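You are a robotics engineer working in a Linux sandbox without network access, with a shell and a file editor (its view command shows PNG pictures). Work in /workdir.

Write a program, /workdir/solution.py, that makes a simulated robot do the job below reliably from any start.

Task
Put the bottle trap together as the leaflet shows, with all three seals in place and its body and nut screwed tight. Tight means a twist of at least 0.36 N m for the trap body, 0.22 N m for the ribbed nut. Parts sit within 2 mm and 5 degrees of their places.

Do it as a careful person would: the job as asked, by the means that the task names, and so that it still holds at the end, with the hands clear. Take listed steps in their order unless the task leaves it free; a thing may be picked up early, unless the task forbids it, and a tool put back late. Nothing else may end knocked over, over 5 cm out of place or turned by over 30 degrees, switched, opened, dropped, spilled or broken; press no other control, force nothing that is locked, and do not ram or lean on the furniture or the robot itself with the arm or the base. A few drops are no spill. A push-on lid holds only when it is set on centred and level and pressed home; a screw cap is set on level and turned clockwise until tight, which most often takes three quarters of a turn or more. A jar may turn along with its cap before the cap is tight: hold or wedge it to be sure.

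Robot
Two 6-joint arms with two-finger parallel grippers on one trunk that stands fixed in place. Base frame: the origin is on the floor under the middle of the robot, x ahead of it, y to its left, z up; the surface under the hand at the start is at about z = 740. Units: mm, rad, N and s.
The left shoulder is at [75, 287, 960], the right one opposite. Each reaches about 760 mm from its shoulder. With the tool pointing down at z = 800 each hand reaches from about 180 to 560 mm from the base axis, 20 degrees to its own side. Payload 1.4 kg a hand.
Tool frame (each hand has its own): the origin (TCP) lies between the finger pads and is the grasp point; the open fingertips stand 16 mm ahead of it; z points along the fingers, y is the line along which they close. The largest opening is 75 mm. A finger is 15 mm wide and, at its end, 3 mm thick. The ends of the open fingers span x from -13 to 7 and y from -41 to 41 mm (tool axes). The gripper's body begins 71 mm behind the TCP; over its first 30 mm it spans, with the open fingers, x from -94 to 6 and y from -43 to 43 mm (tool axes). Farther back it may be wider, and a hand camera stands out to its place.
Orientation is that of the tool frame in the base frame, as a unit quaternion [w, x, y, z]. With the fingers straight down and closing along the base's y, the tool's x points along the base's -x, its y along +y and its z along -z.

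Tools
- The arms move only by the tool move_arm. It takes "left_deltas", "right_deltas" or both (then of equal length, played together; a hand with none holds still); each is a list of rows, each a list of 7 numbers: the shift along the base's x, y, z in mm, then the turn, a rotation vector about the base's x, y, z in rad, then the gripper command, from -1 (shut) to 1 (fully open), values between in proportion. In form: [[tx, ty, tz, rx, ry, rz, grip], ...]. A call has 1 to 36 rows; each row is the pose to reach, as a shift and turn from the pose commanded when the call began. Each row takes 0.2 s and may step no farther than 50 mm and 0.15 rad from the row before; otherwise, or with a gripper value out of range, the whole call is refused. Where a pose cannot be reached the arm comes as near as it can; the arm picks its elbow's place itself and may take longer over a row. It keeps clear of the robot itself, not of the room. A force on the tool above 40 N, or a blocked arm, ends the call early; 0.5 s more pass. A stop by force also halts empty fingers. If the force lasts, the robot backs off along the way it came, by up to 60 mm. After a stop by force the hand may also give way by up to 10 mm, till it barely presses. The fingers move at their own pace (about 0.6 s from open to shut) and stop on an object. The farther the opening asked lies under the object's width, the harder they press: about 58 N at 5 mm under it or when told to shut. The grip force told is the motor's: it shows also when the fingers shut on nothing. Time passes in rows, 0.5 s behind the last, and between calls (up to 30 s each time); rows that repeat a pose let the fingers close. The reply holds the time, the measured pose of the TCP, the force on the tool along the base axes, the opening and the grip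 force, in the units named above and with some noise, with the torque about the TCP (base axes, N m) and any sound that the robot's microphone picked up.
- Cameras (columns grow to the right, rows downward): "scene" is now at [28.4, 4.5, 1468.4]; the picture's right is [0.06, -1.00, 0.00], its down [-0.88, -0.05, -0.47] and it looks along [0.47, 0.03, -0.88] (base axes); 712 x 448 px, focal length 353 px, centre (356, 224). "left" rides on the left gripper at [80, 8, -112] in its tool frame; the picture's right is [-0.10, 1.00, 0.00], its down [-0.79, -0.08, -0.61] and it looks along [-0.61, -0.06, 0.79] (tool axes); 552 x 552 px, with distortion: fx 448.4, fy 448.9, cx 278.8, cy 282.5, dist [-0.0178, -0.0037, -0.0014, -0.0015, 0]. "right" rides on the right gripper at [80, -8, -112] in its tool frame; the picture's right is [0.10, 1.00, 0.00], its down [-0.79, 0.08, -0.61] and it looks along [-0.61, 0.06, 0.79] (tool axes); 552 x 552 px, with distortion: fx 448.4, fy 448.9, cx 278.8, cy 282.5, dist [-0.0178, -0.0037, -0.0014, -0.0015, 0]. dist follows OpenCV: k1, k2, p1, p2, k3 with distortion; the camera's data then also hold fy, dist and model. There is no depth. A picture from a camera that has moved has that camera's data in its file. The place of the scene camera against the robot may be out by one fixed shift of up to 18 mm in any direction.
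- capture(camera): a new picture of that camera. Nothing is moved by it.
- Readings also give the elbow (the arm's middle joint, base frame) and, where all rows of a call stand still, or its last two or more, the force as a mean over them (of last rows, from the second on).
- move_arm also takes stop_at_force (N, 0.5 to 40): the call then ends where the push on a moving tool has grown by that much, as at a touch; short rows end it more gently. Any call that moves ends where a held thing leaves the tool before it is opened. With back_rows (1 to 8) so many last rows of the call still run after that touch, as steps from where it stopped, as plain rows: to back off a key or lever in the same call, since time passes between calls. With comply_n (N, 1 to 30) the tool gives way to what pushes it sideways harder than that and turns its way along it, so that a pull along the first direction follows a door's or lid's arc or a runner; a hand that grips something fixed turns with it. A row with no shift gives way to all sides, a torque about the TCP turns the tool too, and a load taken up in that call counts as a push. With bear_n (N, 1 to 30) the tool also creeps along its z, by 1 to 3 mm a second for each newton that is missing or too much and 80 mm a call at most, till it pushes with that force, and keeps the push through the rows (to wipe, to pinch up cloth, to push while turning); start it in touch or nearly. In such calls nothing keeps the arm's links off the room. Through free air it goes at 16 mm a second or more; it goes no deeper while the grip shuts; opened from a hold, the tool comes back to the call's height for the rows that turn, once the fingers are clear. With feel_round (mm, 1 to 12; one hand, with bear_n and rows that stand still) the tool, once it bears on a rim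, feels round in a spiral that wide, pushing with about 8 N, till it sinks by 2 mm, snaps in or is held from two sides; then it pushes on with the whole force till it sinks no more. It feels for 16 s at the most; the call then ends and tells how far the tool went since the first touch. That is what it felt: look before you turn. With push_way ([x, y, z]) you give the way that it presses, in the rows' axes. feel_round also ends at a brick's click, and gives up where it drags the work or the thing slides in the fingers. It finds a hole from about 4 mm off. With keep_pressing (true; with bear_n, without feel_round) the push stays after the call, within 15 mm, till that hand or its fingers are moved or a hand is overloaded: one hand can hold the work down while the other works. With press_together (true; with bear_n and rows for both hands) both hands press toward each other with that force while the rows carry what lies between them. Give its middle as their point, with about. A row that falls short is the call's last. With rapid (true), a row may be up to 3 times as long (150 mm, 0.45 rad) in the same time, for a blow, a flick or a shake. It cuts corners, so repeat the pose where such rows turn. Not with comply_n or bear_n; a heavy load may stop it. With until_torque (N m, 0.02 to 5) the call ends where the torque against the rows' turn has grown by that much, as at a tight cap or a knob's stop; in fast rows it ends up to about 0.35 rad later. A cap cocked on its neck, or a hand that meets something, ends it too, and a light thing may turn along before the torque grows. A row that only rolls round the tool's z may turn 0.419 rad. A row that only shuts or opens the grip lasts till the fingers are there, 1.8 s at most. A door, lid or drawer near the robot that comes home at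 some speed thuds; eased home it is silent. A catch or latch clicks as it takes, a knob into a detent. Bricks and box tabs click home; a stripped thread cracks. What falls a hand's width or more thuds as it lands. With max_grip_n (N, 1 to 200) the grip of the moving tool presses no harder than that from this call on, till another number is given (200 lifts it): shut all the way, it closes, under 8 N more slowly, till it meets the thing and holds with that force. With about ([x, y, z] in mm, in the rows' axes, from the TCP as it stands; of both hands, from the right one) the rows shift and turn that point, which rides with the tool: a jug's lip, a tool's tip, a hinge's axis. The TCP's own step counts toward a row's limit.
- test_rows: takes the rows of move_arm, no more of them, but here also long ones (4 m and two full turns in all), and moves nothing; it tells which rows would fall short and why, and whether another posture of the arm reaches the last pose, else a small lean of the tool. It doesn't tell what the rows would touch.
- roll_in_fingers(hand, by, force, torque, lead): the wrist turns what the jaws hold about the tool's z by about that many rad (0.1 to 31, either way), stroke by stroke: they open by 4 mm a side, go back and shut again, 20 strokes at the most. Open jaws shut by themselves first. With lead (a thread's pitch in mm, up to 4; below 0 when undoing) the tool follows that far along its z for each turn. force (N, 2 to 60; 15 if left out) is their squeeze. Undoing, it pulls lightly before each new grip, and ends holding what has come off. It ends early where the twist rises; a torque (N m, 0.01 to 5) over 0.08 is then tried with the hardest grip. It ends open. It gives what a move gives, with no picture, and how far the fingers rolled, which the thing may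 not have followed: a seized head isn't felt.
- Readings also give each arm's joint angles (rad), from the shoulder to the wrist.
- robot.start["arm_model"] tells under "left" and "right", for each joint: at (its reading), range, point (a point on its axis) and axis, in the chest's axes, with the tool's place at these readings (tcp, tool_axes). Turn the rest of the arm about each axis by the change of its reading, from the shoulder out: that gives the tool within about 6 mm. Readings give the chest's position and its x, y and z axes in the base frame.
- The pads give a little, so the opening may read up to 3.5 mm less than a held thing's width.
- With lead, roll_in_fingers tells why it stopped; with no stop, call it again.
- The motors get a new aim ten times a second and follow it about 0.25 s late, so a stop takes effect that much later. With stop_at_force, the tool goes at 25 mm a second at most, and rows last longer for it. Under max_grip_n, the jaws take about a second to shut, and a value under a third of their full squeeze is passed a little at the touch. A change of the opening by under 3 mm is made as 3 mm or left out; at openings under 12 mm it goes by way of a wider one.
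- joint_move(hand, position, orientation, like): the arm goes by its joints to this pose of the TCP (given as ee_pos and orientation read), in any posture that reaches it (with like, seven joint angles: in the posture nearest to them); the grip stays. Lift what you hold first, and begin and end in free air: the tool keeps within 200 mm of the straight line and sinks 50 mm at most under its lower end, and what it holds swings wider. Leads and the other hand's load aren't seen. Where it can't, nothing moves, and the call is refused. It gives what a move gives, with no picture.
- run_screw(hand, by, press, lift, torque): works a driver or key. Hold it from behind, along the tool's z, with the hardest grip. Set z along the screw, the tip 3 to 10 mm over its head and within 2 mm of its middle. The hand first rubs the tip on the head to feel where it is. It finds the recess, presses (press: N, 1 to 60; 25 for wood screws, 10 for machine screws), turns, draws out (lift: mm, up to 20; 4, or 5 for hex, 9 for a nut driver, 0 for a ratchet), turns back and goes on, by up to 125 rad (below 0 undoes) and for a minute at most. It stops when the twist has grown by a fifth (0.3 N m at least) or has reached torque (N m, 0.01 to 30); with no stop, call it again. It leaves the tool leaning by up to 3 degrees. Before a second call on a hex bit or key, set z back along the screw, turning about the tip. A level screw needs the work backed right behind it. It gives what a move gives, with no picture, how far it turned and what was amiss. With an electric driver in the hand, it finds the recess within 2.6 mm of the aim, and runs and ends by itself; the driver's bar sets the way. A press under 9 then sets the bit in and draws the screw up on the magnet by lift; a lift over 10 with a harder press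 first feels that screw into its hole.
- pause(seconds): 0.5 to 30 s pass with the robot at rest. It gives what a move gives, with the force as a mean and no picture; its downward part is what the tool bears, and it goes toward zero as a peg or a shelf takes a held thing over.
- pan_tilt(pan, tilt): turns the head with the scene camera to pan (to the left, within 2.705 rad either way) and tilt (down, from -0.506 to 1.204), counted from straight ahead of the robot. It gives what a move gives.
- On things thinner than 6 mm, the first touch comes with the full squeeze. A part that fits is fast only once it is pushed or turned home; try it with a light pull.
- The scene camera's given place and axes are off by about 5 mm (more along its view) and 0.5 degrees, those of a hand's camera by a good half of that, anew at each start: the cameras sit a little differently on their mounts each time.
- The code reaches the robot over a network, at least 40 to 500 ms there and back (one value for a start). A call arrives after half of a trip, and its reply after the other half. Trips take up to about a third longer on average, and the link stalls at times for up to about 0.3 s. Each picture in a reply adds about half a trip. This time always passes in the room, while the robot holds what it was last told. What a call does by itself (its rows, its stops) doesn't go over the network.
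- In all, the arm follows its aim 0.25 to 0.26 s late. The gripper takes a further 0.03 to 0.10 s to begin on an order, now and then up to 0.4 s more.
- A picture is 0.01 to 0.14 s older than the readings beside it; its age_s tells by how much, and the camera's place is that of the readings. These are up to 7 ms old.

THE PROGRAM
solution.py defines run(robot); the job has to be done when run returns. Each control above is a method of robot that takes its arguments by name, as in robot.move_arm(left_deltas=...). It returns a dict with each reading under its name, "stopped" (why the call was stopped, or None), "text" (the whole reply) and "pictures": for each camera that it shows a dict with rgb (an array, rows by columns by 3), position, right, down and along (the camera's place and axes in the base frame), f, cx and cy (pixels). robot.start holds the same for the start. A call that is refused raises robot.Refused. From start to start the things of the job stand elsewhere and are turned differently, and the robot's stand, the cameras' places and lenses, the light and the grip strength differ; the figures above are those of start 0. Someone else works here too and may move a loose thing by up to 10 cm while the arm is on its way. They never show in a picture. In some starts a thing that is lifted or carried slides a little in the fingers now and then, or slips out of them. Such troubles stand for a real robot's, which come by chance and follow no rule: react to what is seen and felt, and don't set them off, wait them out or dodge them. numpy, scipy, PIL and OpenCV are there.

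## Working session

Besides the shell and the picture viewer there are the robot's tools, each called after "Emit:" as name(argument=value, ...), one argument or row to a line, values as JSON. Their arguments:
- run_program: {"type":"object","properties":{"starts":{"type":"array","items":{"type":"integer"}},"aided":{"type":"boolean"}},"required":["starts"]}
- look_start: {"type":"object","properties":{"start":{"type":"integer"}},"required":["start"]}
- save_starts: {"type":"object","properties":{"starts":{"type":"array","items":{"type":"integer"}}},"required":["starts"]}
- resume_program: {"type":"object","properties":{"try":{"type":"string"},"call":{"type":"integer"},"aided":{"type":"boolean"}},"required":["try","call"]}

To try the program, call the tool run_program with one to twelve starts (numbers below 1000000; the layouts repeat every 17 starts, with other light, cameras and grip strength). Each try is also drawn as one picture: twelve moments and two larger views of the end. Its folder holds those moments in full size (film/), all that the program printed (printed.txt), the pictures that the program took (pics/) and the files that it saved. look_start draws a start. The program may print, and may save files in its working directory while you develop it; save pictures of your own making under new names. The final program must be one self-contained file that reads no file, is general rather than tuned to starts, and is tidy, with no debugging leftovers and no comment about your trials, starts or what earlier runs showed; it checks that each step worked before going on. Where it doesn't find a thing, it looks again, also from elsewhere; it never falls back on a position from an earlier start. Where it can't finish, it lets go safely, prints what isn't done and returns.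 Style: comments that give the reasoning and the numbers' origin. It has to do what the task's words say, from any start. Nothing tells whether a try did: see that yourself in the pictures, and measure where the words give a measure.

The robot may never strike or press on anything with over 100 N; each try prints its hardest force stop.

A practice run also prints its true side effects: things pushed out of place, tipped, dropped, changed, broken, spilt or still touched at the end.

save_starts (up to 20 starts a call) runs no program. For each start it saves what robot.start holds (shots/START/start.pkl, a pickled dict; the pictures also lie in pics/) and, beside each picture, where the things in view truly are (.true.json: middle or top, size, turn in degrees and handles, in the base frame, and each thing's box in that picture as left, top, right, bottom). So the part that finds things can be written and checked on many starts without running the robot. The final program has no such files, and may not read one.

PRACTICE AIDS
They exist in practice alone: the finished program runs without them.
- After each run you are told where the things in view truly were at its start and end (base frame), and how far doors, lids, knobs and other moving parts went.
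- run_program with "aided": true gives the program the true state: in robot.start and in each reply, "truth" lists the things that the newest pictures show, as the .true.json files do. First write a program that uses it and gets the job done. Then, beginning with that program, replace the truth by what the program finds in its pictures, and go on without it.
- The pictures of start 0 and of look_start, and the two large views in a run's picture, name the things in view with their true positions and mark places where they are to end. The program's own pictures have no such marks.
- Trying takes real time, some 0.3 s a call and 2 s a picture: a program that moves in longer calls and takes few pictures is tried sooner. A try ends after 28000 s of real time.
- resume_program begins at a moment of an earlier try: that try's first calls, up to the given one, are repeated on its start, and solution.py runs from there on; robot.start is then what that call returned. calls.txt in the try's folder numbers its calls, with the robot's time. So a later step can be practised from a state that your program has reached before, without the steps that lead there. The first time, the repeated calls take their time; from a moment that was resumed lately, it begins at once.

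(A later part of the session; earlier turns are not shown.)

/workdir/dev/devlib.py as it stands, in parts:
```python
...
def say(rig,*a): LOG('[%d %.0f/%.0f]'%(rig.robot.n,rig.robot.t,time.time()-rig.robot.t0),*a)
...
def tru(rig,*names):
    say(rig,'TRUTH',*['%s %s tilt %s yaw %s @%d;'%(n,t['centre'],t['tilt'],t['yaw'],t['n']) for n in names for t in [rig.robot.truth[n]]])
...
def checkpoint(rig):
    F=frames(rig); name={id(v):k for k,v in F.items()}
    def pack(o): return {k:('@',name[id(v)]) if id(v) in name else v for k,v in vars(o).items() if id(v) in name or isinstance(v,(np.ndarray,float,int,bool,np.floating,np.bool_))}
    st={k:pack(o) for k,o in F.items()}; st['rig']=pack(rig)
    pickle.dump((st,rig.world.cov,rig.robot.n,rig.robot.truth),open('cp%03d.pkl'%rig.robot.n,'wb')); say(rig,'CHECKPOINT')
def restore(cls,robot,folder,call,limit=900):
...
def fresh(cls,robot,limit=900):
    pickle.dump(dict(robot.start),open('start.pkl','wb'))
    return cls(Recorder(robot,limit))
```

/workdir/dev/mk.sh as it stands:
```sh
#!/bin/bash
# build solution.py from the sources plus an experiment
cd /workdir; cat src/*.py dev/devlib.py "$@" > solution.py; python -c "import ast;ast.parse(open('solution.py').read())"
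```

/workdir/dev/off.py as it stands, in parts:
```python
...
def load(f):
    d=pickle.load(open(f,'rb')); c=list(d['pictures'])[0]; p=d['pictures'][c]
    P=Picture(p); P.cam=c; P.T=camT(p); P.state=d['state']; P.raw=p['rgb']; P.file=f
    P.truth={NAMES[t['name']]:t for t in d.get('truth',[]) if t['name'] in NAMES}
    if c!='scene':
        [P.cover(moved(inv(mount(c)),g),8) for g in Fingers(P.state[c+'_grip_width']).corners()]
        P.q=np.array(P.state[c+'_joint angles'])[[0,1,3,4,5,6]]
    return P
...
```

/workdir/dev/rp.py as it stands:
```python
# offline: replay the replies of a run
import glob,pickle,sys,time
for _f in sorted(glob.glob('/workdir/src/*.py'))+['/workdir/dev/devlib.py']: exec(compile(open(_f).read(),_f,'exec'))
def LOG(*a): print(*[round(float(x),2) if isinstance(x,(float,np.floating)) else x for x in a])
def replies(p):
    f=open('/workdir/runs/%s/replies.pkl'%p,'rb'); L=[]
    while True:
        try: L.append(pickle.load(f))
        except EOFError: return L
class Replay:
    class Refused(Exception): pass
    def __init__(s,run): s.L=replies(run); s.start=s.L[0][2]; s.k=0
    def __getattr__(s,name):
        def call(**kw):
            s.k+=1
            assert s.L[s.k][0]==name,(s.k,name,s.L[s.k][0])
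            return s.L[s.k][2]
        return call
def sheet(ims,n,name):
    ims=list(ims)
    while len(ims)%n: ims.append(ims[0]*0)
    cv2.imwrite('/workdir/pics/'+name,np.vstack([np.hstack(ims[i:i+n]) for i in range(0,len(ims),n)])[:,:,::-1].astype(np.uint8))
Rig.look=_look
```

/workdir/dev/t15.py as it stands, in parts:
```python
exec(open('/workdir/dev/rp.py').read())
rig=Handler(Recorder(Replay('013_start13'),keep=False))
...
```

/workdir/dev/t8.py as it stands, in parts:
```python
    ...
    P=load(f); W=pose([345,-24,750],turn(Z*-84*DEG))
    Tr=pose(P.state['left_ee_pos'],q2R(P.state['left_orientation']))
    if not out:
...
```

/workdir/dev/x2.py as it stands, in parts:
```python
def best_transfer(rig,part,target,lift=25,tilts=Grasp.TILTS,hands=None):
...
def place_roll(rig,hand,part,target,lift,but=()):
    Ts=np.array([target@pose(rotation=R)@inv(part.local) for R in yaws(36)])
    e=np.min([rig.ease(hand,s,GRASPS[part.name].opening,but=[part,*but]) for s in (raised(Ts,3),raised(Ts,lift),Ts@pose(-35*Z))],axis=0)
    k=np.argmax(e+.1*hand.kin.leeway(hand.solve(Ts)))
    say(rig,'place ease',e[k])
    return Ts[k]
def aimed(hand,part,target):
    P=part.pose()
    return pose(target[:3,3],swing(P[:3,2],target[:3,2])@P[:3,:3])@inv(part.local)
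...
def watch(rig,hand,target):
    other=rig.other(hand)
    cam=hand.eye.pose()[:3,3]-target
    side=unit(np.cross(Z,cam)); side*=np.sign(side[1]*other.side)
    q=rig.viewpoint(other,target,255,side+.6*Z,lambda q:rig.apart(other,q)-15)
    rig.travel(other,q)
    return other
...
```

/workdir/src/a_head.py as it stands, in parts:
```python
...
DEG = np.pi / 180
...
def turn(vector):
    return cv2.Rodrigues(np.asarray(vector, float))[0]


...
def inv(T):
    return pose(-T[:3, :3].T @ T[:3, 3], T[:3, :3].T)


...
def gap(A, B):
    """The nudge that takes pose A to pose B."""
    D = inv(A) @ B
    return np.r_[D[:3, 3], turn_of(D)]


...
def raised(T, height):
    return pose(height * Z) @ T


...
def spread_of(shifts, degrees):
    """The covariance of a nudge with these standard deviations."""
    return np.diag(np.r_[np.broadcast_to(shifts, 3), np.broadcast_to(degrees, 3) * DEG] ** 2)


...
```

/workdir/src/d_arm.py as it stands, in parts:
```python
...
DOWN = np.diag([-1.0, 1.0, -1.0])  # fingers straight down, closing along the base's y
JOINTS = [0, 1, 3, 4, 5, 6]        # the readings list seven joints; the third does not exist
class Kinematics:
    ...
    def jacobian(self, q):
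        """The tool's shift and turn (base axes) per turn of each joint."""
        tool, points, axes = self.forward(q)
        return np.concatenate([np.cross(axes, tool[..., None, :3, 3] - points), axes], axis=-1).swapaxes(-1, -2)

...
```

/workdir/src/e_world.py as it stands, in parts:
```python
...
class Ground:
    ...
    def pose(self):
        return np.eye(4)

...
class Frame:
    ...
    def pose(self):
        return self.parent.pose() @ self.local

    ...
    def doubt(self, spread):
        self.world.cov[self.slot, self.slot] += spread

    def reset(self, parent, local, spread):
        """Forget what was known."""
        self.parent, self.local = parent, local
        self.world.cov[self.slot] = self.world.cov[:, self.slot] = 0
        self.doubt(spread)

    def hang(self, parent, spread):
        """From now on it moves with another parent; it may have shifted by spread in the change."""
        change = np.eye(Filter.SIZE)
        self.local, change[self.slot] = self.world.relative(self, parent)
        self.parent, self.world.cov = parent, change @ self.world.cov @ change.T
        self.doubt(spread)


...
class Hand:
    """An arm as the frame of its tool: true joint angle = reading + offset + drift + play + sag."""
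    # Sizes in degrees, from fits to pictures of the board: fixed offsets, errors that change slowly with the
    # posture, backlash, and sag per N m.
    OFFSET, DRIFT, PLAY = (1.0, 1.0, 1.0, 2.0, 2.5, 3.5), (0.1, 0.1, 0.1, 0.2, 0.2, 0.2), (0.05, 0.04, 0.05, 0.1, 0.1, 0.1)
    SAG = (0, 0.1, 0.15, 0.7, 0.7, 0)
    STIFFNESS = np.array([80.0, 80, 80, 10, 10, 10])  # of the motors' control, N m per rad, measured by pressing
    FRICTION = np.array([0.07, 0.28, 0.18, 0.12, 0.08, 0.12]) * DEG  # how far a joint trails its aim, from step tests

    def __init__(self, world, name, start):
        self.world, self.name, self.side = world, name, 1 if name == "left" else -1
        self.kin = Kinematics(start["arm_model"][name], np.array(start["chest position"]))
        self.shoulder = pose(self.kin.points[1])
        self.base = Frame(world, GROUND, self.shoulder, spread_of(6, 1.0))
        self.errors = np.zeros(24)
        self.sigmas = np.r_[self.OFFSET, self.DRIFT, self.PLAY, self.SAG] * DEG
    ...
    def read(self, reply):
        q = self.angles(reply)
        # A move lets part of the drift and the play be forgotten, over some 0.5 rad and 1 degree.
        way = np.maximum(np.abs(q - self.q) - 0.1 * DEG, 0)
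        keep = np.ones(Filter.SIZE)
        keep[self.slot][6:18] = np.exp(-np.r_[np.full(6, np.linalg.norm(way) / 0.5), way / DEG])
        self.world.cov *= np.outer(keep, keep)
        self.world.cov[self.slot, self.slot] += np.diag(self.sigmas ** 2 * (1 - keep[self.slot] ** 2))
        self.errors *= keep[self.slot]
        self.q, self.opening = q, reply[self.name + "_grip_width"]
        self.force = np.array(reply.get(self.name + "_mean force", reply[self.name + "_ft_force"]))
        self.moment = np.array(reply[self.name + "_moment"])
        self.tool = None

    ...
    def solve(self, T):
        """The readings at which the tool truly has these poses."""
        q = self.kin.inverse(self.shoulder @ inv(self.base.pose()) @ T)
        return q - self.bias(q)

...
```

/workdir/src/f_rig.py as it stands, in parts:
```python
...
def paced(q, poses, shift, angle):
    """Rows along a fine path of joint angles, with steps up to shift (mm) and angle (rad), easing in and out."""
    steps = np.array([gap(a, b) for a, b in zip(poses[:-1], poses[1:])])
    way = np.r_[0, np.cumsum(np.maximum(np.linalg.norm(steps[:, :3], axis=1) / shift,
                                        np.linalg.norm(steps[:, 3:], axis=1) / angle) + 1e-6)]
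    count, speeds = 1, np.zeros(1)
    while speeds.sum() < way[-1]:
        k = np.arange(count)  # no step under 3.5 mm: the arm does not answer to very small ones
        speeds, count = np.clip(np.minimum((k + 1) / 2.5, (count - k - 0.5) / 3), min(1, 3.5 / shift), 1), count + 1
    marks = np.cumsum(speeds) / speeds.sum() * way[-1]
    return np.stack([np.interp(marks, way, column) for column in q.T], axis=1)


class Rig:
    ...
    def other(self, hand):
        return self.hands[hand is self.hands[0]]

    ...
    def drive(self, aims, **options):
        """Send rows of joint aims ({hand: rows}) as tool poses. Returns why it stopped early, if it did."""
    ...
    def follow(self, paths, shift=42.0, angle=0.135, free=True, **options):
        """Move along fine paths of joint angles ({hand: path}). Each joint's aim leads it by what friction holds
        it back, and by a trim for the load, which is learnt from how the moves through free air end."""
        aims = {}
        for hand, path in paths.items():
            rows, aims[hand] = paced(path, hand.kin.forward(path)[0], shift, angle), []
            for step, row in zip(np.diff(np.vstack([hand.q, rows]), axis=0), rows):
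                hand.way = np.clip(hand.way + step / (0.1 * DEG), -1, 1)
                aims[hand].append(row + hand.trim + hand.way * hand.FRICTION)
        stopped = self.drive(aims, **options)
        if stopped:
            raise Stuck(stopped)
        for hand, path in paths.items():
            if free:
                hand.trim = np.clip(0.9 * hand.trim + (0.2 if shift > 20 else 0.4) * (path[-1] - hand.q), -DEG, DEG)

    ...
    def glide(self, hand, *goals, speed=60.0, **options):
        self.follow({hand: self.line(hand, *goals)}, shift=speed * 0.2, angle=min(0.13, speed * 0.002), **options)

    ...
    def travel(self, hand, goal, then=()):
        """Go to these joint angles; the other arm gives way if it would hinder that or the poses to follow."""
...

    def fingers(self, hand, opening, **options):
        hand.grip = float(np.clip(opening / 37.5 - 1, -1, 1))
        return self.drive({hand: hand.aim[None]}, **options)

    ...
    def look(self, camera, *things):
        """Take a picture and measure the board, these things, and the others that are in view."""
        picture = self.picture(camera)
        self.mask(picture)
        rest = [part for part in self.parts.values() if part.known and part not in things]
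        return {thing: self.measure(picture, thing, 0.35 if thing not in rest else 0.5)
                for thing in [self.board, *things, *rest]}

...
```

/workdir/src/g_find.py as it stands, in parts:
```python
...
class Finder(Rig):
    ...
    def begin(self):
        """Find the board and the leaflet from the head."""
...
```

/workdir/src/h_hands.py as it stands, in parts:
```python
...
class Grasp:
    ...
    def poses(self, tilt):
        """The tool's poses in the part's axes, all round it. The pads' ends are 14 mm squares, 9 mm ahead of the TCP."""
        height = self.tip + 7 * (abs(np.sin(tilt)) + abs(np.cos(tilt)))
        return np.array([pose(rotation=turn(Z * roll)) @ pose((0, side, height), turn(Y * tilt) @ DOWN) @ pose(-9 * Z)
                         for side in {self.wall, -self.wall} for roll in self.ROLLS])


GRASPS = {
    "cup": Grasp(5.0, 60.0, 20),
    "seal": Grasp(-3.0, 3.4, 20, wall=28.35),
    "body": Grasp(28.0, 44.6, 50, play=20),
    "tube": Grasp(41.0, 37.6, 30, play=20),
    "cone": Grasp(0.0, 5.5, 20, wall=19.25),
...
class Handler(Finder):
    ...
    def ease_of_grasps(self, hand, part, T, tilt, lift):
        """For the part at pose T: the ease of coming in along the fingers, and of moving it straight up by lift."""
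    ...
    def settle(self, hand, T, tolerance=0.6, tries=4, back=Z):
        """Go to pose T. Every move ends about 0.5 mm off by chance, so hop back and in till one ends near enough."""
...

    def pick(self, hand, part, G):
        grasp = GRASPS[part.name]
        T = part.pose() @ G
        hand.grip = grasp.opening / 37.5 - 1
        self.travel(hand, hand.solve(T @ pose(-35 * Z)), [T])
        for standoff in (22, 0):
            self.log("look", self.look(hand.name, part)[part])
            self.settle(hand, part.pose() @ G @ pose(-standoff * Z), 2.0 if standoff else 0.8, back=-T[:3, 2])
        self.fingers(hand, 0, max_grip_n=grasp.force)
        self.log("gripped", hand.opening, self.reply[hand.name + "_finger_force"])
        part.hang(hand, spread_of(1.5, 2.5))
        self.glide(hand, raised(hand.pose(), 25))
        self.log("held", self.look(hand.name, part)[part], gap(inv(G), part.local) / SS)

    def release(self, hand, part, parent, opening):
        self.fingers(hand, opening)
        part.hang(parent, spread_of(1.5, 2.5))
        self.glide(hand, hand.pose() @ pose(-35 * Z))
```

View /workdir/pics/a.png

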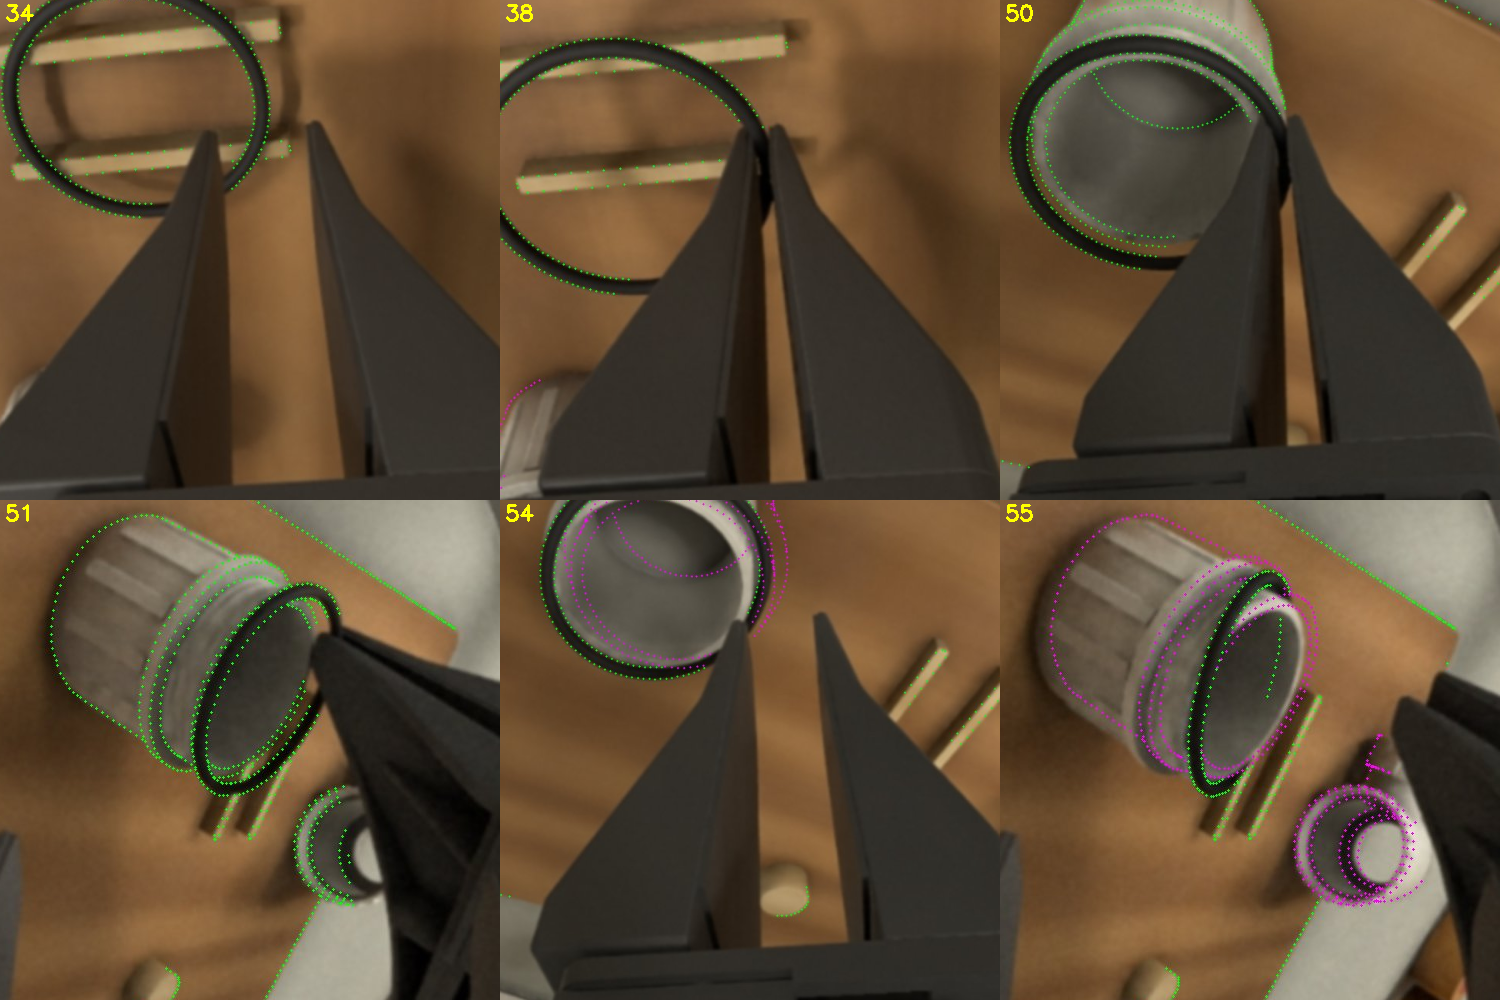

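```bash
cd /workdir; cat > dev/x3.py <<'E'
def run(robot):
    rig=fresh(Handler,robot,200)
    rig.begin()
    out=[]
    for h in rig.hands: rig.travel(h,h.solve(pose([430,h.side*230,865],DOWN if h.side>0 else turn(Z*.7)@turn(Y*-.5)@DOWN)))
    base={h:h.pose() for h in rig.hands}
    V=[(8,8,0),(8,8,0,0,0),(8,8,4,0),(8,8,6,4,2,0),(8,8,5,3.5,2.3,1.1,0),(8,8,4,2,1,.5,.2,0),(20,20,0),(20,20,12,6,2,0,0),(0,)]
    for m,hs in enumerate(V):
        for k in range(9):
            rig.drive({h:h.solve(np.array([raised(base[h],z) for z in hs])) for h in rig.hands})
            for h in rig.hands: out.append((m,k,h.name,(h.pose()-base[h])@[0,0,0,1],gap(base[h],h.pose())[3:]/DEG,np.array(rig.reply[h.name+'_joint angles'])[JOINTS]-h.aim))
    pickle.dump((V,out),open('out.pkl','wb'))
E
dev/mk.sh dev/x3.py
```

```text
(no output)
```

Emit:
run_program(
  starts=[12,4],
  aided=true,
)

```text
start 12: the program ran to its end; ended at 135 s after 86 calls; force stops 0; side effects: none; picture: runs/015_start12/film.png
truly, at the start (base frame, mm): trap cup middle [539.0, 19.0, 777.0], turned 159.0 degrees; cup seal middle [387.0, 121.0, 761.0], turned -82.0 degrees; dip tube middle [553.0, 124.0, 798.0], turned 149.0 degrees; cone washer middle [419.0, -97.0, 763.0], turned -82.0 degrees; inlet pipe middle [371.0, -262.0, 791.0], turned -132.0 degrees; flat washer middle [433.0, -186.0, 761.0], turned -82.0 degrees; trap body middle [389.0, 241.0, 776.0], turned -178.0 degrees; ribbed nut middle [338.0, -115.0, 759.0], turned -141.0 degrees; trap parts board middle [454.0, 14.0, 752.0], turned -82.0 degrees
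truly, at the end (base frame, mm): trap cup middle [539.0, 19.0, 777.0], turned 159.0 degrees; cup seal middle [387.0, 121.0, 761.0], turned -82.0 degrees; dip tube middle [553.0, 124.0, 798.0], turned 149.0 degrees; cone washer middle [419.0, -97.0, 763.0], turned -82.0 degrees; inlet pipe middle [371.0, -262.0, 791.0], turned -132.0 degrees; flat washer middle [433.0, -186.0, 761.0], turned -82.0 degrees; trap body middle [389.0, 241.0, 776.0], turned -178.0 degrees; ribbed nut middle [338.0, -115.0, 759.0], turned -141.0 degrees; trap parts board middle [454.0, 14.0, 752.0], turned -82.0 degrees; trap leaflet middle [772.0, 9.0, 873.0], turned -94.0 degrees

start 4: the program ran to its end; ended at 134 s after 86 calls; force stops 0; side effects: none; picture: runs/015_start4/film.png
truly, at the start (base frame, mm): trap cup middle [513.0, 58.0, 777.0], turned -72.0 degrees; cup seal middle [410.0, 199.0, 761.0], turned -94.0 degrees; dip tube middle [583.0, 277.0, 798.0], turned -157.0 degrees; cone washer middle [394.0, -21.0, 763.0], turned -94.0 degrees; inlet pipe middle [360.0, 66.0, 791.0], turned -160.0 degrees; flat washer middle [387.0, -110.0, 761.0], turned -94.0 degrees; trap body middle [391.0, 322.0, 776.0], turned 107.0 degrees; ribbed nut middle [316.0, -46.0, 759.0], turned 156.0 degrees; trap parts board middle [451.0, 81.0, 752.0], turned -94.0 degrees
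truly, at the end (base frame, mm): trap cup middle [513.0, 58.0, 777.0], turned -72.0 degrees; cup seal middle [410.0, 199.0, 761.0], turned -94.0 degrees; dip tube middle [583.0, 277.0, 798.0], turned -157.0 degrees; cone washer middle [394.0, -21.0, 763.0], turned -94.0 degrees; inlet pipe middle [360.0, 66.0, 791.0], turned -160.0 degrees; flat washer middle [387.0, -110.0, 761.0], turned -94.0 degrees; trap body middle [391.0, 322.0, 776.0], turned 107.0 degrees; ribbed nut middle [316.0, -46.0, 759.0], turned 156.0 degrees; trap parts board middle [451.0, 81.0, 752.0], turned -94.0 degrees; trap leaflet middle [746.0, -41.0, 873.0], turned -95.0 degrees
```

```bash
cd /workdir; python - <<'E'
import pickle,glob,numpy as np
np.set_printoptions(precision=2,suppress=True,linewidth=200)
R=[pickle.load(open(f,'rb')) for f in glob.glob('runs/015_*/out.pkl')]
for m,v in enumerate(R[0][0]):
    E=np.array([[np.r_[o[3][:3],o[4],o[5]*1000] for o in O if o[0]==m and o[2]==h and o[1]>0] for _,O in R for h in('left','right')])
    sd=np.sqrt(E.var(axis=1,ddof=1).mean(0))
    print(v,'sd',sd[:3],sd[3:6],sd[6:].round(1),'mean',E.mean((0,1))[:3])
for o in R[0][1]:
    if o[0] in(0,5) and o[2]=='left': print(o[0],o[3][:3],o[5]*1000)
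E
```

```text
(8, 8, 0) sd [0.61 0.38 0.57] [0.06 0.09 0.06] [1.3 1.2 2.4 2.  0.  0.7] mean [1.19 0.01 2.41]
(8, 8, 0, 0, 0) sd [0.7  0.34 0.79] [0.05 0.11 0.05] [1.2 1.  3.7 2.2 0.  0. ] mean [1.06 0.14 2.32]
(8, 8, 4, 0) sd [0.76 0.43 0.75] [0.06 0.12 0.08] [1.4 1.7 3.7 2.1 0.  0.4] mean [1.05 0.05 2.47]
(8, 8, 6, 4, 2, 0) sd [0.33 0.45 0.45] [0.05 0.1  0.07] [1.6 0.9 1.7 1.6 0.  0.4] mean [0.67 0.05 2.2 ]
(8, 8, 5, 3.5, 2.3, 1.1, 0) sd [0.59 0.37 0.51] [0.05 0.09 0.06] [1.3 1.1 2.5 1.5 0.4 0.6] mean [0.67 0.12 2.2 ]
(8, 8, 4, 2, 1, 0.5, 0.2, 0) sd [0.53 0.29 0.64] [0.06 0.09 0.05] [0.8 1.4 2.5 1.9 0.4 0.4] mean [0.49 0.1  2.17]
(20, 20, 0) sd [0.68 0.6  0.79] [0.06 0.06 0.07] [1.5 3.5 4.1 3.  0.4 0.6] mean [1.23 0.04 3.07]
(20, 20, 12, 6, 2, 0, 0) sd [0.42 0.33 0.5 ] [0.05 0.05 0.06] [1.1 1.3 2.7 1.8 0.  0.6] mean [0.83 0.   2.78]
(0,) sd [0.06 0.   0.07] [0.05 0.03 0.03] [0.  0.  0.5 0.5 0.  0. ] mean [ 0.6  -0.18  2.63]
0 [1.  0.3 1.1] [-1.85 -1.05 -2.78  1.29  0.86  0.16]
0 [0.6 0.3 1.2] [ 0.15 -2.05 -2.78  1.29  0.86  0.16]
0 [0.5 0.2 0.6] [ 0.15 -2.05  0.22 -1.71  0.86  2.16]
0 [0.6 0.4 1.3] [-1.85 -2.05 -1.78  1.29  0.86  0.16]
0 [ 1.1 -0.5  0.9] [ 2.15 -2.05 -1.78 -1.71  0.86  2.16]
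0 [ 0.4 -0.2  0.4] [ 2.15 -4.05  4.22 -3.71  0.86  2.16]
0 [0.6 0.2 1.7] [ 0.15 -4.05 -1.78  1.29  0.86  2.16]
0 [1.5 0.2 1.7] [-1.85 -2.05 -2.78 -1.71  0.86  2.16]
0 [ 0.2 -0.1  0.8] [ 0.15 -4.05  2.22 -1.71  0.86  2.16]
5 [0.2 0.2 1.8] [ 0.15 -4.05  0.22  1.29  0.86  2.16]
5 [0.2 0.2 1.6] [ 0.15 -4.05  0.22  0.29  0.86  2.16]
5 [0.7 0.2 1.6] [ 0.15 -4.05  0.22  0.29  0.86  2.16]
5 [0.1 0.1 1.7] [ 0.15 -4.05  0.22  1.29  0.86  2.16]
5 [0.1 0.2 1.4] [ 0.15 -4.05  2.22  0.29  0.86  2.16]
5 [0.7 0.2 2.2] [ 0.15 -4.05 -1.78  1.29  0.86  2.16]
5 [-0.3  0.5  1.1] [ 0.15 -4.05  2.22  0.29  0.86  2.16]
5 [-0.   0.2  1.4] [ 0.15 -4.05  2.22  0.29  0.86  2.16]
5 [ 0.8 -0.   2. ] [ 0.15 -4.05 -1.78  1.29  0.86  2.16]
```

```bash
cd /workdir; cat > dev/rd.py <<'E'
exec(open('/workdir/dev/rp.py').read())
run,h,a,b=sys.argv[1],sys.argv[2],int(sys.argv[3]),int(sys.argv[4])
L=replies(run); off=int(sys.argv[5]) if len(sys.argv)>5 else 0
for k,(n,kw,r) in enumerate(L):
    k+=off
    if a<=k<=b and h+'_ee_pos' in r:
        d=kw.get(h+'_deltas')
        print(k,n[:5],'%.1f'%r['time_s'],len(d) if d else '',np.array(d[-1][:3]) if d else '',r[h+'_ee_pos'],'F',r[h+'_ft_force'],'M',r[h+'_moment'],r[h+'_grip_width'],r[h+'_finger_force'],r['stopped'] or '')
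E
python dev/rd.py 014_start12 left 33 38; python dev/rd.py 014_start12 left 49 54;python dev/rd.py 014_start4 left 38 43;python dev/rd.py 014_start13 left 39 44;  python dev/rd.py 014_start9 right 43 48
```

```text
33 move_ 45.2 3 [  1.3   1.3 -12.7] [412.3, 126.2, 798.6] F [0.6, 0.1, 0.2] M [0.0, -0.03, 0.03] 17.6 0.1 
35 move_ 47.0 4 [ -0.4   0.8 -22.7] [412.1, 126.1, 775.5] F [0.5, -0.2, 0.9] M [0.04, 0.01, 0.01] 17.6 0.1 
36 move_ 48.5 1 [0. 0. 0.] [411.1, 126.9, 773.1] F [-0.7, -0.7, -0.4] M [0.0, 0.02, -0.02] 3.0 25.6 
37 move_ 50.1 5 [ 1.9 -0.7 27.7] [410.7, 127.8, 795.9] F [-0.8, 0.6, -0.6] M [-0.03, 0.02, 0.05] 3.0 24.9 
49 move_ 67.1 4 [ 0.4  0.3 -0.1] [343.6, 17.6, 822.3] F [1.6, -1.5, 1.9] M [0.0, -0.02, -0.03] 3.2 15.2 
52 move_ 69.1 1 [0. 0. 0.] [343.7, 17.7, 822.4] F [0.8, -0.6, 1.9] M [-0.01, 0.0, -0.01] 14.2 0.1 
53 move_ 70.8 6 [ 2.7 -2.  40.2] [344.7, 16.9, 855.9] F [1.2, -0.4, -0.6] M [-0.01, -0.01, -0.03] 14.2 0.0 
39 move_ 54.4 4 [  0.6  -0.2 -22.7] [442.5, 198.0, 776.8] F [0.7, -1.2, 2.4] M [0.0, 0.14, 0.03] 16.9 0.0 
40 move_ 55.6 3 [-1.3  0.1 -1.1] [439.9, 198.8, 774.6] F [-1.6, 1.1, 0.9] M [0.03, 0.01, -0.02] 16.9 0.0 
41 move_ 57.5 1 [0. 0. 0.] [440.3, 198.6, 774.3] F [-1.1, -0.4, 0.0] M [0.02, -0.02, -0.02] 2.9 22.3 
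42 move_ 59.1 5 [ 3.  -1.  29.8] [439.6, 197.7, 798.8] F [1.2, -0.2, -2.5] M [-0.02, -0.07, -0.04] 2.9 21.5 
39 move_ 67.6 3 [-0.9  0.5 -0.7] [375.8, 207.2, 773.8] F [-0.6, 0.0, 1.2] M [0.03, 0.02, 0.03] 17.8 0.2 
40 move_ 69.1 4 [ 0.6 -0.   0.4] [375.6, 207.4, 773.6] F [0.0, -0.1, 1.8] M [-0.01, 0.06, 0.03] 17.8 0.1 
41 move_ 70.7 4 [ 0.4 -0.1  0.5] [377.7, 206.0, 775.9] F [0.2, -0.4, 1.2] M [-0.02, 0.0, -0.05] 17.8 0.0 
42 move_ 73.0 1 [0. 0. 0.] [376.8, 207.3, 773.5] F [1.1, 0.8, 1.0] M [-0.01, 0.03, 0.02] 3.1 22.4 
43 move_ 74.8 5 [ 2.6  0.1 27.4] [377.5, 208.4, 798.3] F [0.1, -0.2, -2.2] M [-0.02, -0.05, 0.01] 3.1 23.4 
43 move_ 79.6 3 [-0.2 -0.3 -0.5] [332.5, 95.7, 779.0] F [-0.2, -1.5, -0.1] M [0.01, 0.02, -0.01] 17.8 0.1 
44 move_ 81.3 4 [0.3 0.4 0.7] [333.1, 96.5, 779.1] F [2.0, 2.8, 0.8] M [-0.06, 0.02, 0.03] 17.8 0.2 
45 move_ 82.9 4 [-0.1  0.1  0.6] [332.4, 95.9, 779.4] F [-3.0, -4.7, 1.0] M [0.04, -0.02, 0.04] 17.8 0.0 
46 move_ 84.7 1 [0. 0. 0.] [332.5, 95.1, 777.5] F [-0.2, -1.2, 0.5] M [0.0, 0.02, -0.01] 3.1 19.0 
47 move_ 86.4 5 [ 1.1 -0.1 28.3] [332.1, 94.5, 801.9] F [1.9, 2.2, -2.0] M [0.06, 0.02, 0.03] 3.1 19.5 
```

```bash
cd /workdir; cat > dev/t16.py <<'E'
exec(open('/workdir/dev/rp.py').read())
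for run in sorted(glob.glob('runs/009*')+glob.glob('runs/014*')):
    L=replies(run[5:]); last=None
    for k,(n,kw,r) in enumerate(L):
        for h in('left','right'):
            d=kw.get(h+'_deltas')
            if d and len(d)==1 and np.abs(d[0][:6]).max()<1e-6:
                print(run[5:],k,h,'dt %.1f'%(r['time_s']-last['time_s']),np.subtract(r[h+'_ee_pos'],last[h+'_ee_pos']),(np.subtract(r[h+'_joint angles'],last[h+'_joint angles'])*1000)[JOINTS],last[h+'_grip_width'],r[h+'_grip_width'],kw.get('max_grip_n'))
        if 'left_ee_pos' in r: last=r
E
python dev/t16.py
```

```text
009_start1 25 left dt 1.9 [-0.1 -1.5  1.7] [ 0. -7.  5. -3. -5.  2.] 75.0 58.6 20
009_start1 35 left dt 1.3 [0.5 0.  0. ] [ 3.  0.  0. -6.  7. 14.] 58.6 74.6 None
009_start1 46 left dt 2.2 [ 0.3  0.7 -1.5] [ 0.  4.  3. -5.  4. -2.] 18.6 3.0 20
009_start12 26 left dt 2.0 [-0.4 -1.1  1.3] [ 4. -5.  2. -2.  5.  0.] 75.0 58.6 20
009_start12 38 left dt 1.0 [ 0.8 -1.1 -0.3] [  2.   0.   7. -16.   6.   4.] 58.6 74.6 None
009_start12 49 left dt 1.3 [-0.6  0.2 -1.8] [ 0.  4.  4. -4. -3. -5.] 17.6 3.0 20
014_start12 21 left dt 1.8 [ 1.8 -2.5  0.4] [ 2.  5. -5. -7. -3.  5.] 75.0 58.6 20
014_start12 28 left dt 0.9 [ 0.7 -1.2  0.6] [ 3.  0.  0. -5.  3.  0.] 58.6 74.6 None
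014_start12 36 left dt 1.5 [-1.   0.8 -2.4] [ 0.  5.  1. -2.  0.  0.] 17.6 3.0 20
014_start12 52 left dt 2.0 [0.1 0.1 0.1] [-2.  0.  0.  0. -3. -2.] 3.2 14.2 None
014_start13 23 left dt 3.1 [-1.2 -0.4 -0.5] [ 0.  3. -4.  4. -5. -4.] 74.9 58.8 20
014_start13 30 left dt 1.1 [ 0.8  0.9 -0.5] [ 0.  2.  0. -5.  1.  2.] 58.8 74.9 None
014_start13 42 left dt 2.3 [-0.9  1.3 -2.4] [-2.  3.  5. -7.  0.  2.] 17.8 3.1 20
014_start13 61 left dt 2.6 [ 0.3 -0.1  0.4] [ 0. -2. -2.  0. -2.  0.] 3.1 14.0 None
014_start4 25 left dt 1.9 [-0.8 -1.4 -0.5] [ 3.  2.  0. -2. -3. -2.] 75.0 59.2 20
014_start4 32 left dt 1.4 [-0.4 -0.8  0.3] [ 2. -2.  0.  0.  1.  2.] 59.2 75.0 None
014_start4 41 left dt 1.9 [ 0.4 -0.2 -0.3] [ 0.  1.  0. -3.  0.  0.] 16.9 2.9 20
014_start4 60 left dt 1.7 [-1.6 -0.4 -0.4] [ 3.  3. -3. 11.  4.  0.] 2.9 13.9 None
014_start9 25 left dt 5.5 [ -3.3   6.4 -21.5] [  0.  34.  19. -30.  34.  -5.] 75.0 0.0 20
014_start9 33 left dt 1.4 [-0.4 -0.2 -0.5] [ 0.  0.  2. -4. -5. -1.] 0.0 75.0 None
014_start9 46 right dt 1.8 [ 0.1 -0.8 -1.9] [-2.  0.  9. -9.  0.  0.] 17.8 3.1 20
014_start9 61 right dt 3.0 [-0.2 -0.2 -0.5] [ 0.  0.  0. -2.  4.  0.] 3.1 14.3 None
```

```bash
cd /workdir; python dev/rd.py 014_start9 left 20 31; python - <<'E'
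exec(open('/workdir/dev/rp.py').read())
L=replies('014_start9'); print(L[25][1],L[25][2]['text'])
E
sed -n 22,28p runs/014_start9/calls.txt | cut -c1-250
```

```text
20 move_ 30.1 4 [  0.2  -0.8 -21.5] [516.0, 162.8, 812.4] F [0.8, -0.4, 6.4] M [0.18, 0.27, -0.01] 75.0 0.1 
21 move_ 31.9 4 [ 0.1  3.  -4.4] [516.7, 165.1, 811.3] F [-0.6, 0.0, 6.0] M [0.11, 0.21, 0.01] 75.0 0.1 
22 move_ 33.3 3 [-0.5  0.9 -3.4] [516.7, 164.6, 811.0] F [3.8, -1.7, 8.1] M [0.2, 0.34, 0.04] 75.0 0.1 
23 move_ 34.7 3 [-0.2  1.2 -2.3] [517.0, 165.3, 810.8] F [3.1, -1.2, 7.6] M [0.24, 0.37, 0.02] 75.0 0.0 
24 move_ 36.1 3 [-0.9  0.1 -0.8] [517.1, 165.4, 810.4] F [3.3, -1.9, 8.6] M [0.25, 0.36, 0.04] 75.0 0.1 
25 move_ 41.6 1 [0. 0. 0.] [513.8, 171.8, 788.9] F [2.3, -0.5, 0.3] M [0.01, 0.03, -0.02] 0.0 24.9 
26 move_ 43.4 5 [ 0.   3.6 17.9] [511.6, 175.6, 800.5] F [1.0, -0.8, -0.5] M [-0.02, -0.04, 0.02] 0.0 25.0 
28 move_ 47.2   [511.8, 175.5, 800.6] F [0.1, -0.3, -1.4] M [-0.03, -0.04, 0.02] 0.0 24.8 
29 move_ 54.4 31 [-167.1 -257.7    2.5] [347.4, -82.2, 813.0] F [0.5, -0.8, 0.7] M [0.0, 0.02, -0.03] 0.0 24.5 
31 move_ 57.1 4 [  0.6  -0.5 -21.6] [347.2, -83.4, 790.1] F [-0.4, 0.5, 0.8] M [0.06, 0.03, 0.01] 0.0 24.1 
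{'left_deltas': [[0.0, 0.0, 0.0, 0.0, 0.0, 0.0, -1.0]], 'max_grip_n': 20} time_s: 41.6
left_ee_pos: [513.8, 171.8, 788.9]
left_orientation: [-0.003, -0.624, 0.781, 0.005]
left_ft_force: [2.3, -0.5, 0.3]
left_mean force: [-0.51, -0.37, 4.14]
left_moment: [0.01, 0.03, -0.02]
left_grip_width: 0.0
left_finger_force: 24.9
left_joint angles: [0.183, 0.956, 0.0, 1.19, 1.005, 1.573, 1.529]
left_elbow: [292.0, 257.0, 1111.8]
right_ee_pos: [309.0, -34.9, 975.8]
right_orientation: [-0.085, 0.47, 0.869, 0.128]
right_ft_force: [-0.7, 0.3, 0.2]
right_mean force: [-0.17, -0.33, -0.36]
right_moment: [0.01, 0.01, 0.0]
right_grip_width: 75.0
right_finger_force: 0.1
right_joint angles: [0.576, 0.187, 0.0, 1.719, 1.091, 1.3, 1.587]
right_elbow: [118.0, -262.0, 1219.1]
left joints allow a turn about the tool's z of: [3.665, -0.524]
chest position: [-0.1, 0.1, 960.0]
chest axes: [[1.0, 0.0, 0.0], [0.0, 1.0, 0.0], [0.0, 0.0, 1.0]]
head pan, tilt: [0.002, 1.1]
22 33.3 s move_arm
23 34.7 s move_arm
24 36.1 s move_arm
25 41.6 s move_arm
26 43.4 s move_arm
27 43.8 s capture
28 47.2 s move_arm
```

```bash
cd /workdir; python - <<'E'
s=open('src/f_rig.py').read()
s=s.replace('''            for step, row in zip(np.diff(np.vstack([hand.q, rows]), axis=0), rows):
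                hand.way = np.clip(hand.way + step / (0.1 * DEG), -1, 1)
''','''            for step, row in zip(np.diff(np.vstack([hand.q, rows]), axis=0), rows):
                hand.way = np.clip(hand.way + step / (0.15 * DEG), -1, 1)
''').replace("(0.2 if shift > 20 else 0.4)","(0.2 if shift > 20 else 0.3)")
s=s.replace("min(1, 3.5 / shift)","min(1, 2.2 / shift)").replace("under 3.5 mm","under 2 mm")
s=s.replace('''    def fingers(self, hand, opening, **options):
        hand.grip = float(np.clip(opening / 37.5 - 1, -1, 1))
''','''    def relax(self, hand):
        """Aim the joints where they are, so that the arm does not spring when it is let go."""
        hand.way = np.zeros(6)
        self.drive({hand: np.array([hand.q + hand.trim] * 2)})

    def fingers(self, hand, opening, **options):
        hand.grip = float(np.clip(opening / 37.5 - 1, -1, 1))
''')
open('src/f_rig.py','w').write(s)
s=open('src/e_world.py').read()
s=s.replace("[0.07, 0.28, 0.18, 0.12, 0.08, 0.12]","[0.03, 0.28, 0.15, 0.1, 0.08, 0.1]")
open('src/e_world.py','w').write(s)
s=open('src/h_hands.py').read()
s=s.replace('''        self.fingers(hand, opening)
        part.hang(parent''','''        self.relax(hand)
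        self.fingers(hand, opening)
        part.hang(parent''').replace('''        part.hang(hand, spread_of(1.5, 2.5))
        self.glide(hand, raised(hand.pose(), 25))
''','''        part.hang(hand, spread_of(1.5, 2.5))
        if lift:
            self.glide(hand, raised(hand.pose(), lift))
''').replace("def pick(self, hand, part, G):","def pick(self, hand, part, G, lift=25):")
open('src/h_hands.py','w').write(s)
s=open('dev/x2.py').read()
open('dev/xlib.py','w').write(s[:s.index('def run(')]+'''
def both(rig,hand,a,b,tag=''):
    for c in (hand,rig.other(hand)):
        r=rig.look(c.name,a,b); D=inv(a.pose())@b.pose()
        say(rig,tag,'look',c.name,r[a],r[b],D[:3,3],D[:2,2]/DEG)
def feel(rig,hand,tag=''):
    say(rig,tag,'z',hand.pose()[2,3],'F',hand.force,'M',(hand.moment*100),'J6 lag %.1f'%((hand.aim-hand.q)[5]/DEG),'open',hand.opening)
def stroke_start(rig,hand,part):
    G=GRASPS[part.name].poses(0); e=rig.ease_of_grasps(hand,part,part.pose(),0,15); q=hand.solve(part.pose()@G)
    best=(0,0)
    for k in range(24):
        n=0
        while n<23 and e[(k-n)%24]>.15 and (n==0 or abs(q[(k-n)%24,5]-q[(k-n+1)%24,5])<1): n+=1
        best=max(best,(n,k))
    say(rig,'stroke',best,e*10)
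    return G[best[1]],(best[0]-1)*15*DEG
def twist(rig,hand,axis,angle,force,step=.12,**kw):
    T=hand.pose(); n=int(abs(angle)/step)+1
    Ts=np.array([axis@pose(rotation=turn(-Z*angle*(k+1)/n))@inv(axis)@T for k in range(n)])
    q=hand.solve(Ts)
    aim=q+hand.trim+hand.kin.jacobian(q).swapaxes(1,2)@np.r_[-axis[:3,2]*force/1000,0,0,0]/hand.STIFFNESS
    return rig.drive({hand:np.vstack([aim,aim[-1:]])},**kw)
''')
E
cat > dev/x4.py <<'E'
def run(robot):
    rig=restore(Handler,robot,'014_start13',64,200)
    try:
        P=rig.parts; cup,seal,body=P['cup'],P['seal'],P['body']; L,R=rig.hands
        cup.doubt(spread_of((4,4,0),0)); seal.reset(cup,pose(17.4*Z),spread_of(.4,.5))
        both(rig,L,cup,seal)
        target=cup.pose()@pose(68*Z)
        hand,G=best_transfer(rig,body,target)
        rig.pick(hand,body,G,40); tru(rig,'body')
        T=place_roll(rig,hand,body,target,25)
        rig.travel(hand,hand.solve(raised(T,20)),[T])
        o=watch(rig,hand,cup.pose()[:3,3]+45*Z)
        for h in (10,4):
            both(rig,hand,cup,body)
            rig.settle(hand,aimed(hand,body,cup.pose()@pose((68+h)*Z)),.6 if h<5 else 1.5)
        both(rig,hand,cup,body); tru(rig,'cup','body')
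        checkpoint(rig)
        for h in (-3,-9,-15,-21):
            rig.glide(hand,aimed(hand,body,cup.pose()@pose((68+h)*Z)),speed=30,free=False); feel(rig,hand,h)
            say(rig,(inv(cup.pose())@body.pose())[:3,3])
            if hand.force[2]>4: break
        body.doubt(spread_of(1,1.5)); cup.doubt(spread_of((1,1,0),0))
        both(rig,hand,cup,body); tru(rig,'cup','body')
        rig.release(hand,body,cup,65); cup.doubt(spread_of((1,1,0),0))
        both(rig,hand,cup,body); tru(rig,'cup','body')
        checkpoint(rig)
    except Exception:
        print(traceback.format_exc()[-900:])
E
dev/mk.sh dev/xlib.py dev/x4.py
```

```text
(no output)
```

Emit:
resume_program(
  try="014_start13",
  call=64,
  aided=true,
)

```text
start 13: the program ran to its end; ended at 158 s after 35 calls; force stops 0; side effects: none; picture: runs/016_start13/film.png
truly, at the start (base frame, mm): trap cup middle [397.0, 102.0, 777.0], turned -68.0 degrees; cup seal middle [403.0, 213.0, 761.0], turned -92.0 degrees; dip tube middle [543.0, 111.0, 798.0], turned 164.0 degrees; cone washer middle [396.0, -7.0, 763.0], turned -92.0 degrees; inlet pipe middle [576.0, -29.0, 791.0], turned 153.0 degrees; flat washer middle [393.0, -97.0, 761.0], turned -92.0 degrees; trap body middle [564.0, 287.0, 776.0], turned -40.0 degrees; ribbed nut middle [496.0, 45.0, 759.0], turned 168.0 degrees; trap parts board middle [450.0, 96.0, 752.0], turned -92.0 degrees
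truly, at the end (base frame, mm): trap cup middle [363.0, 326.0, 777.0], turned -37.0 degrees; cup seal middle [363.0, 326.0, 794.0], turned 83.0 degrees; dip tube middle [543.0, 111.0, 798.0], turned 164.0 degrees; cone washer middle [396.0, -7.0, 763.0], turned -92.0 degrees; inlet pipe middle [576.0, -29.0, 791.0], turned 153.0 degrees; trap body middle [376.0, 326.0, 842.0], turned 1.0 degrees; ribbed nut middle [496.0, 45.0, 759.0], turned 168.0 degrees; trap parts board middle [450.0, 96.0, 752.0], turned -92.0 degrees
```

```bash
cd /workdir; cut -c1-170 runs/016_start13/log.txt; tail -3 runs/016_start13/calls.txt; ls runs/016_start13
```

```text
[65 107/2]  look left 0.61 0.8 [-0.2  0.  17.3] [ 0.2 -0.1]
[66 107/4]  look right 0.58 0.63 [-0.2  0.1 16.9] [ 0.8 -1.1]
[66 107/4] plan body 0.72 left 60.0
[69 116/16] look 0.43
[70 118/20] settle [ 0.7  1.2 -1. ]
[71 118/21] look 0.44
[72 121/24] settle [ 0.  -0.4  0. ]
[73 122/29] gripped 43.8 53.8
[75 124/36] held 0.45 [-0.9 -0.6 -2.7  0.1  1.5 -1.2]
[75 124/36] TRUTH body [563.0, 287.0, 810.0] tilt 92 yaw -39.0 @75;
[75 124/36] place ease 0.99
[78 134/62]  look left 0.64 0.0 [-0.3  0.7 84.6] [ 0.9 -1. ]
[79 134/65]  look right 0.64 0.0 [-0.3  0.8 84.6] [ 1.  -0.9]
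[80 137/69] settle [-0.6 -0.5 -1.8]
[81 137/71]  look left 0.56 0.0 [-0.3 -0.6 76.3] [ 0.3 -0.2]
[82 137/74]  look right 0.62 0.0 [-0.3 -0.5 76.3] [ 0.4 -0.1]
[83 139/77] settle [-0.7 -1.5 -0.7]
[84 141/81] settle [ 0.2  0.6 -0.6]
[85 142/85] settle [-0.4  0.7 -0.4]
[86 144/88] settle [-0.5  0.1 -0. ]
[87 144/90]  look left 0.6 0.0 [-0.5  0.3 72.1] [ 0.1 -0.4]
[88 144/92]  look right 0.64 0.0 [-0.5  0.4 72.1] [ 0.1 -0.3]
[88 144/92] TRUTH cup [362.0, 331.0, 777.0] tilt 0 yaw -40.0 @88; body [374.0, 331.0, 851.0] tilt 2 yaw -3.0 @88;
[88 144/92] CHECKPOINT
[89 147/95] -3 z 888.91 F [ 0.  -0.7  2.2] M [ 4.  1. -5.] J6 lag -0.0 open 43.8
[89 147/95] [ 0.9 -1.2 66.6]
[90 148/98] -9 z 886.12 F [-0.1  0.3  3. ] M [ 8.  2. -6.] J6 lag 0.4 open 43.8
[90 148/98] [ 0.7 -1.3 63.8]
[91 150/103] -15 z 885.71 F [-0.5 -0.6  3.7] M [19.  4. -8.] J6 lag -0.1 open 43.8
[91 150/103] [ 2.6 -1.9 63.5]
[92 151/106] -21 z 885.33 F [0.5 2.4 6.3] M [24.  8. -3.] J6 lag -0.1 open 43.8
[92 151/106] [ 4.5 -1.7 63.4]
[93 151/108]  look left 0.0 0.47 [ 2.8 -0.1 64.9] [1.4 0.4]
[94 151/111]  look right 0.67 0.0 [-1.   1.  64.9] [1.4 0.4]
[94 151/111] TRUTH cup [363.0, 327.0, 777.0] tilt 1 yaw -37.0 @94; body [377.0, 328.0, 843.0] tilt 1 yaw 0.0 @94;
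[98 157/119]  look left 0.68 0.45 [-1.9  1.2 65.3] [ 1.9 -0.8]
[99 157/120]  look right 0.69 0.0 [-2.   1.2 65.3] [ 1.9 -0.8]
[99 157/120] TRUTH cup [363.0, 326.0, 777.0] tilt 0 yaw -37.0 @99; body [376.0, 326.0, 842.0] tilt 0 yaw 1.0 @99;
[99 157/120] CHECKPOINT
97 157.1 s move_arm
98 157.3 s capture
99 158.1 s capture
calls.txt
cp088.pkl
cp099.pkl
film
film.png
log.txt
o065.jpg
o066.jpg
o069.jpg
o071.jpg
o075.jpg
o078.jpg
o079.jpg
o081.jpg
o082.jpg
o087.jpg
o088.jpg
o093.jpg
o094.jpg
o098.jpg
o099.jpg
pics
printed.txt
replies.pkl
solution.py
start.pkl
```

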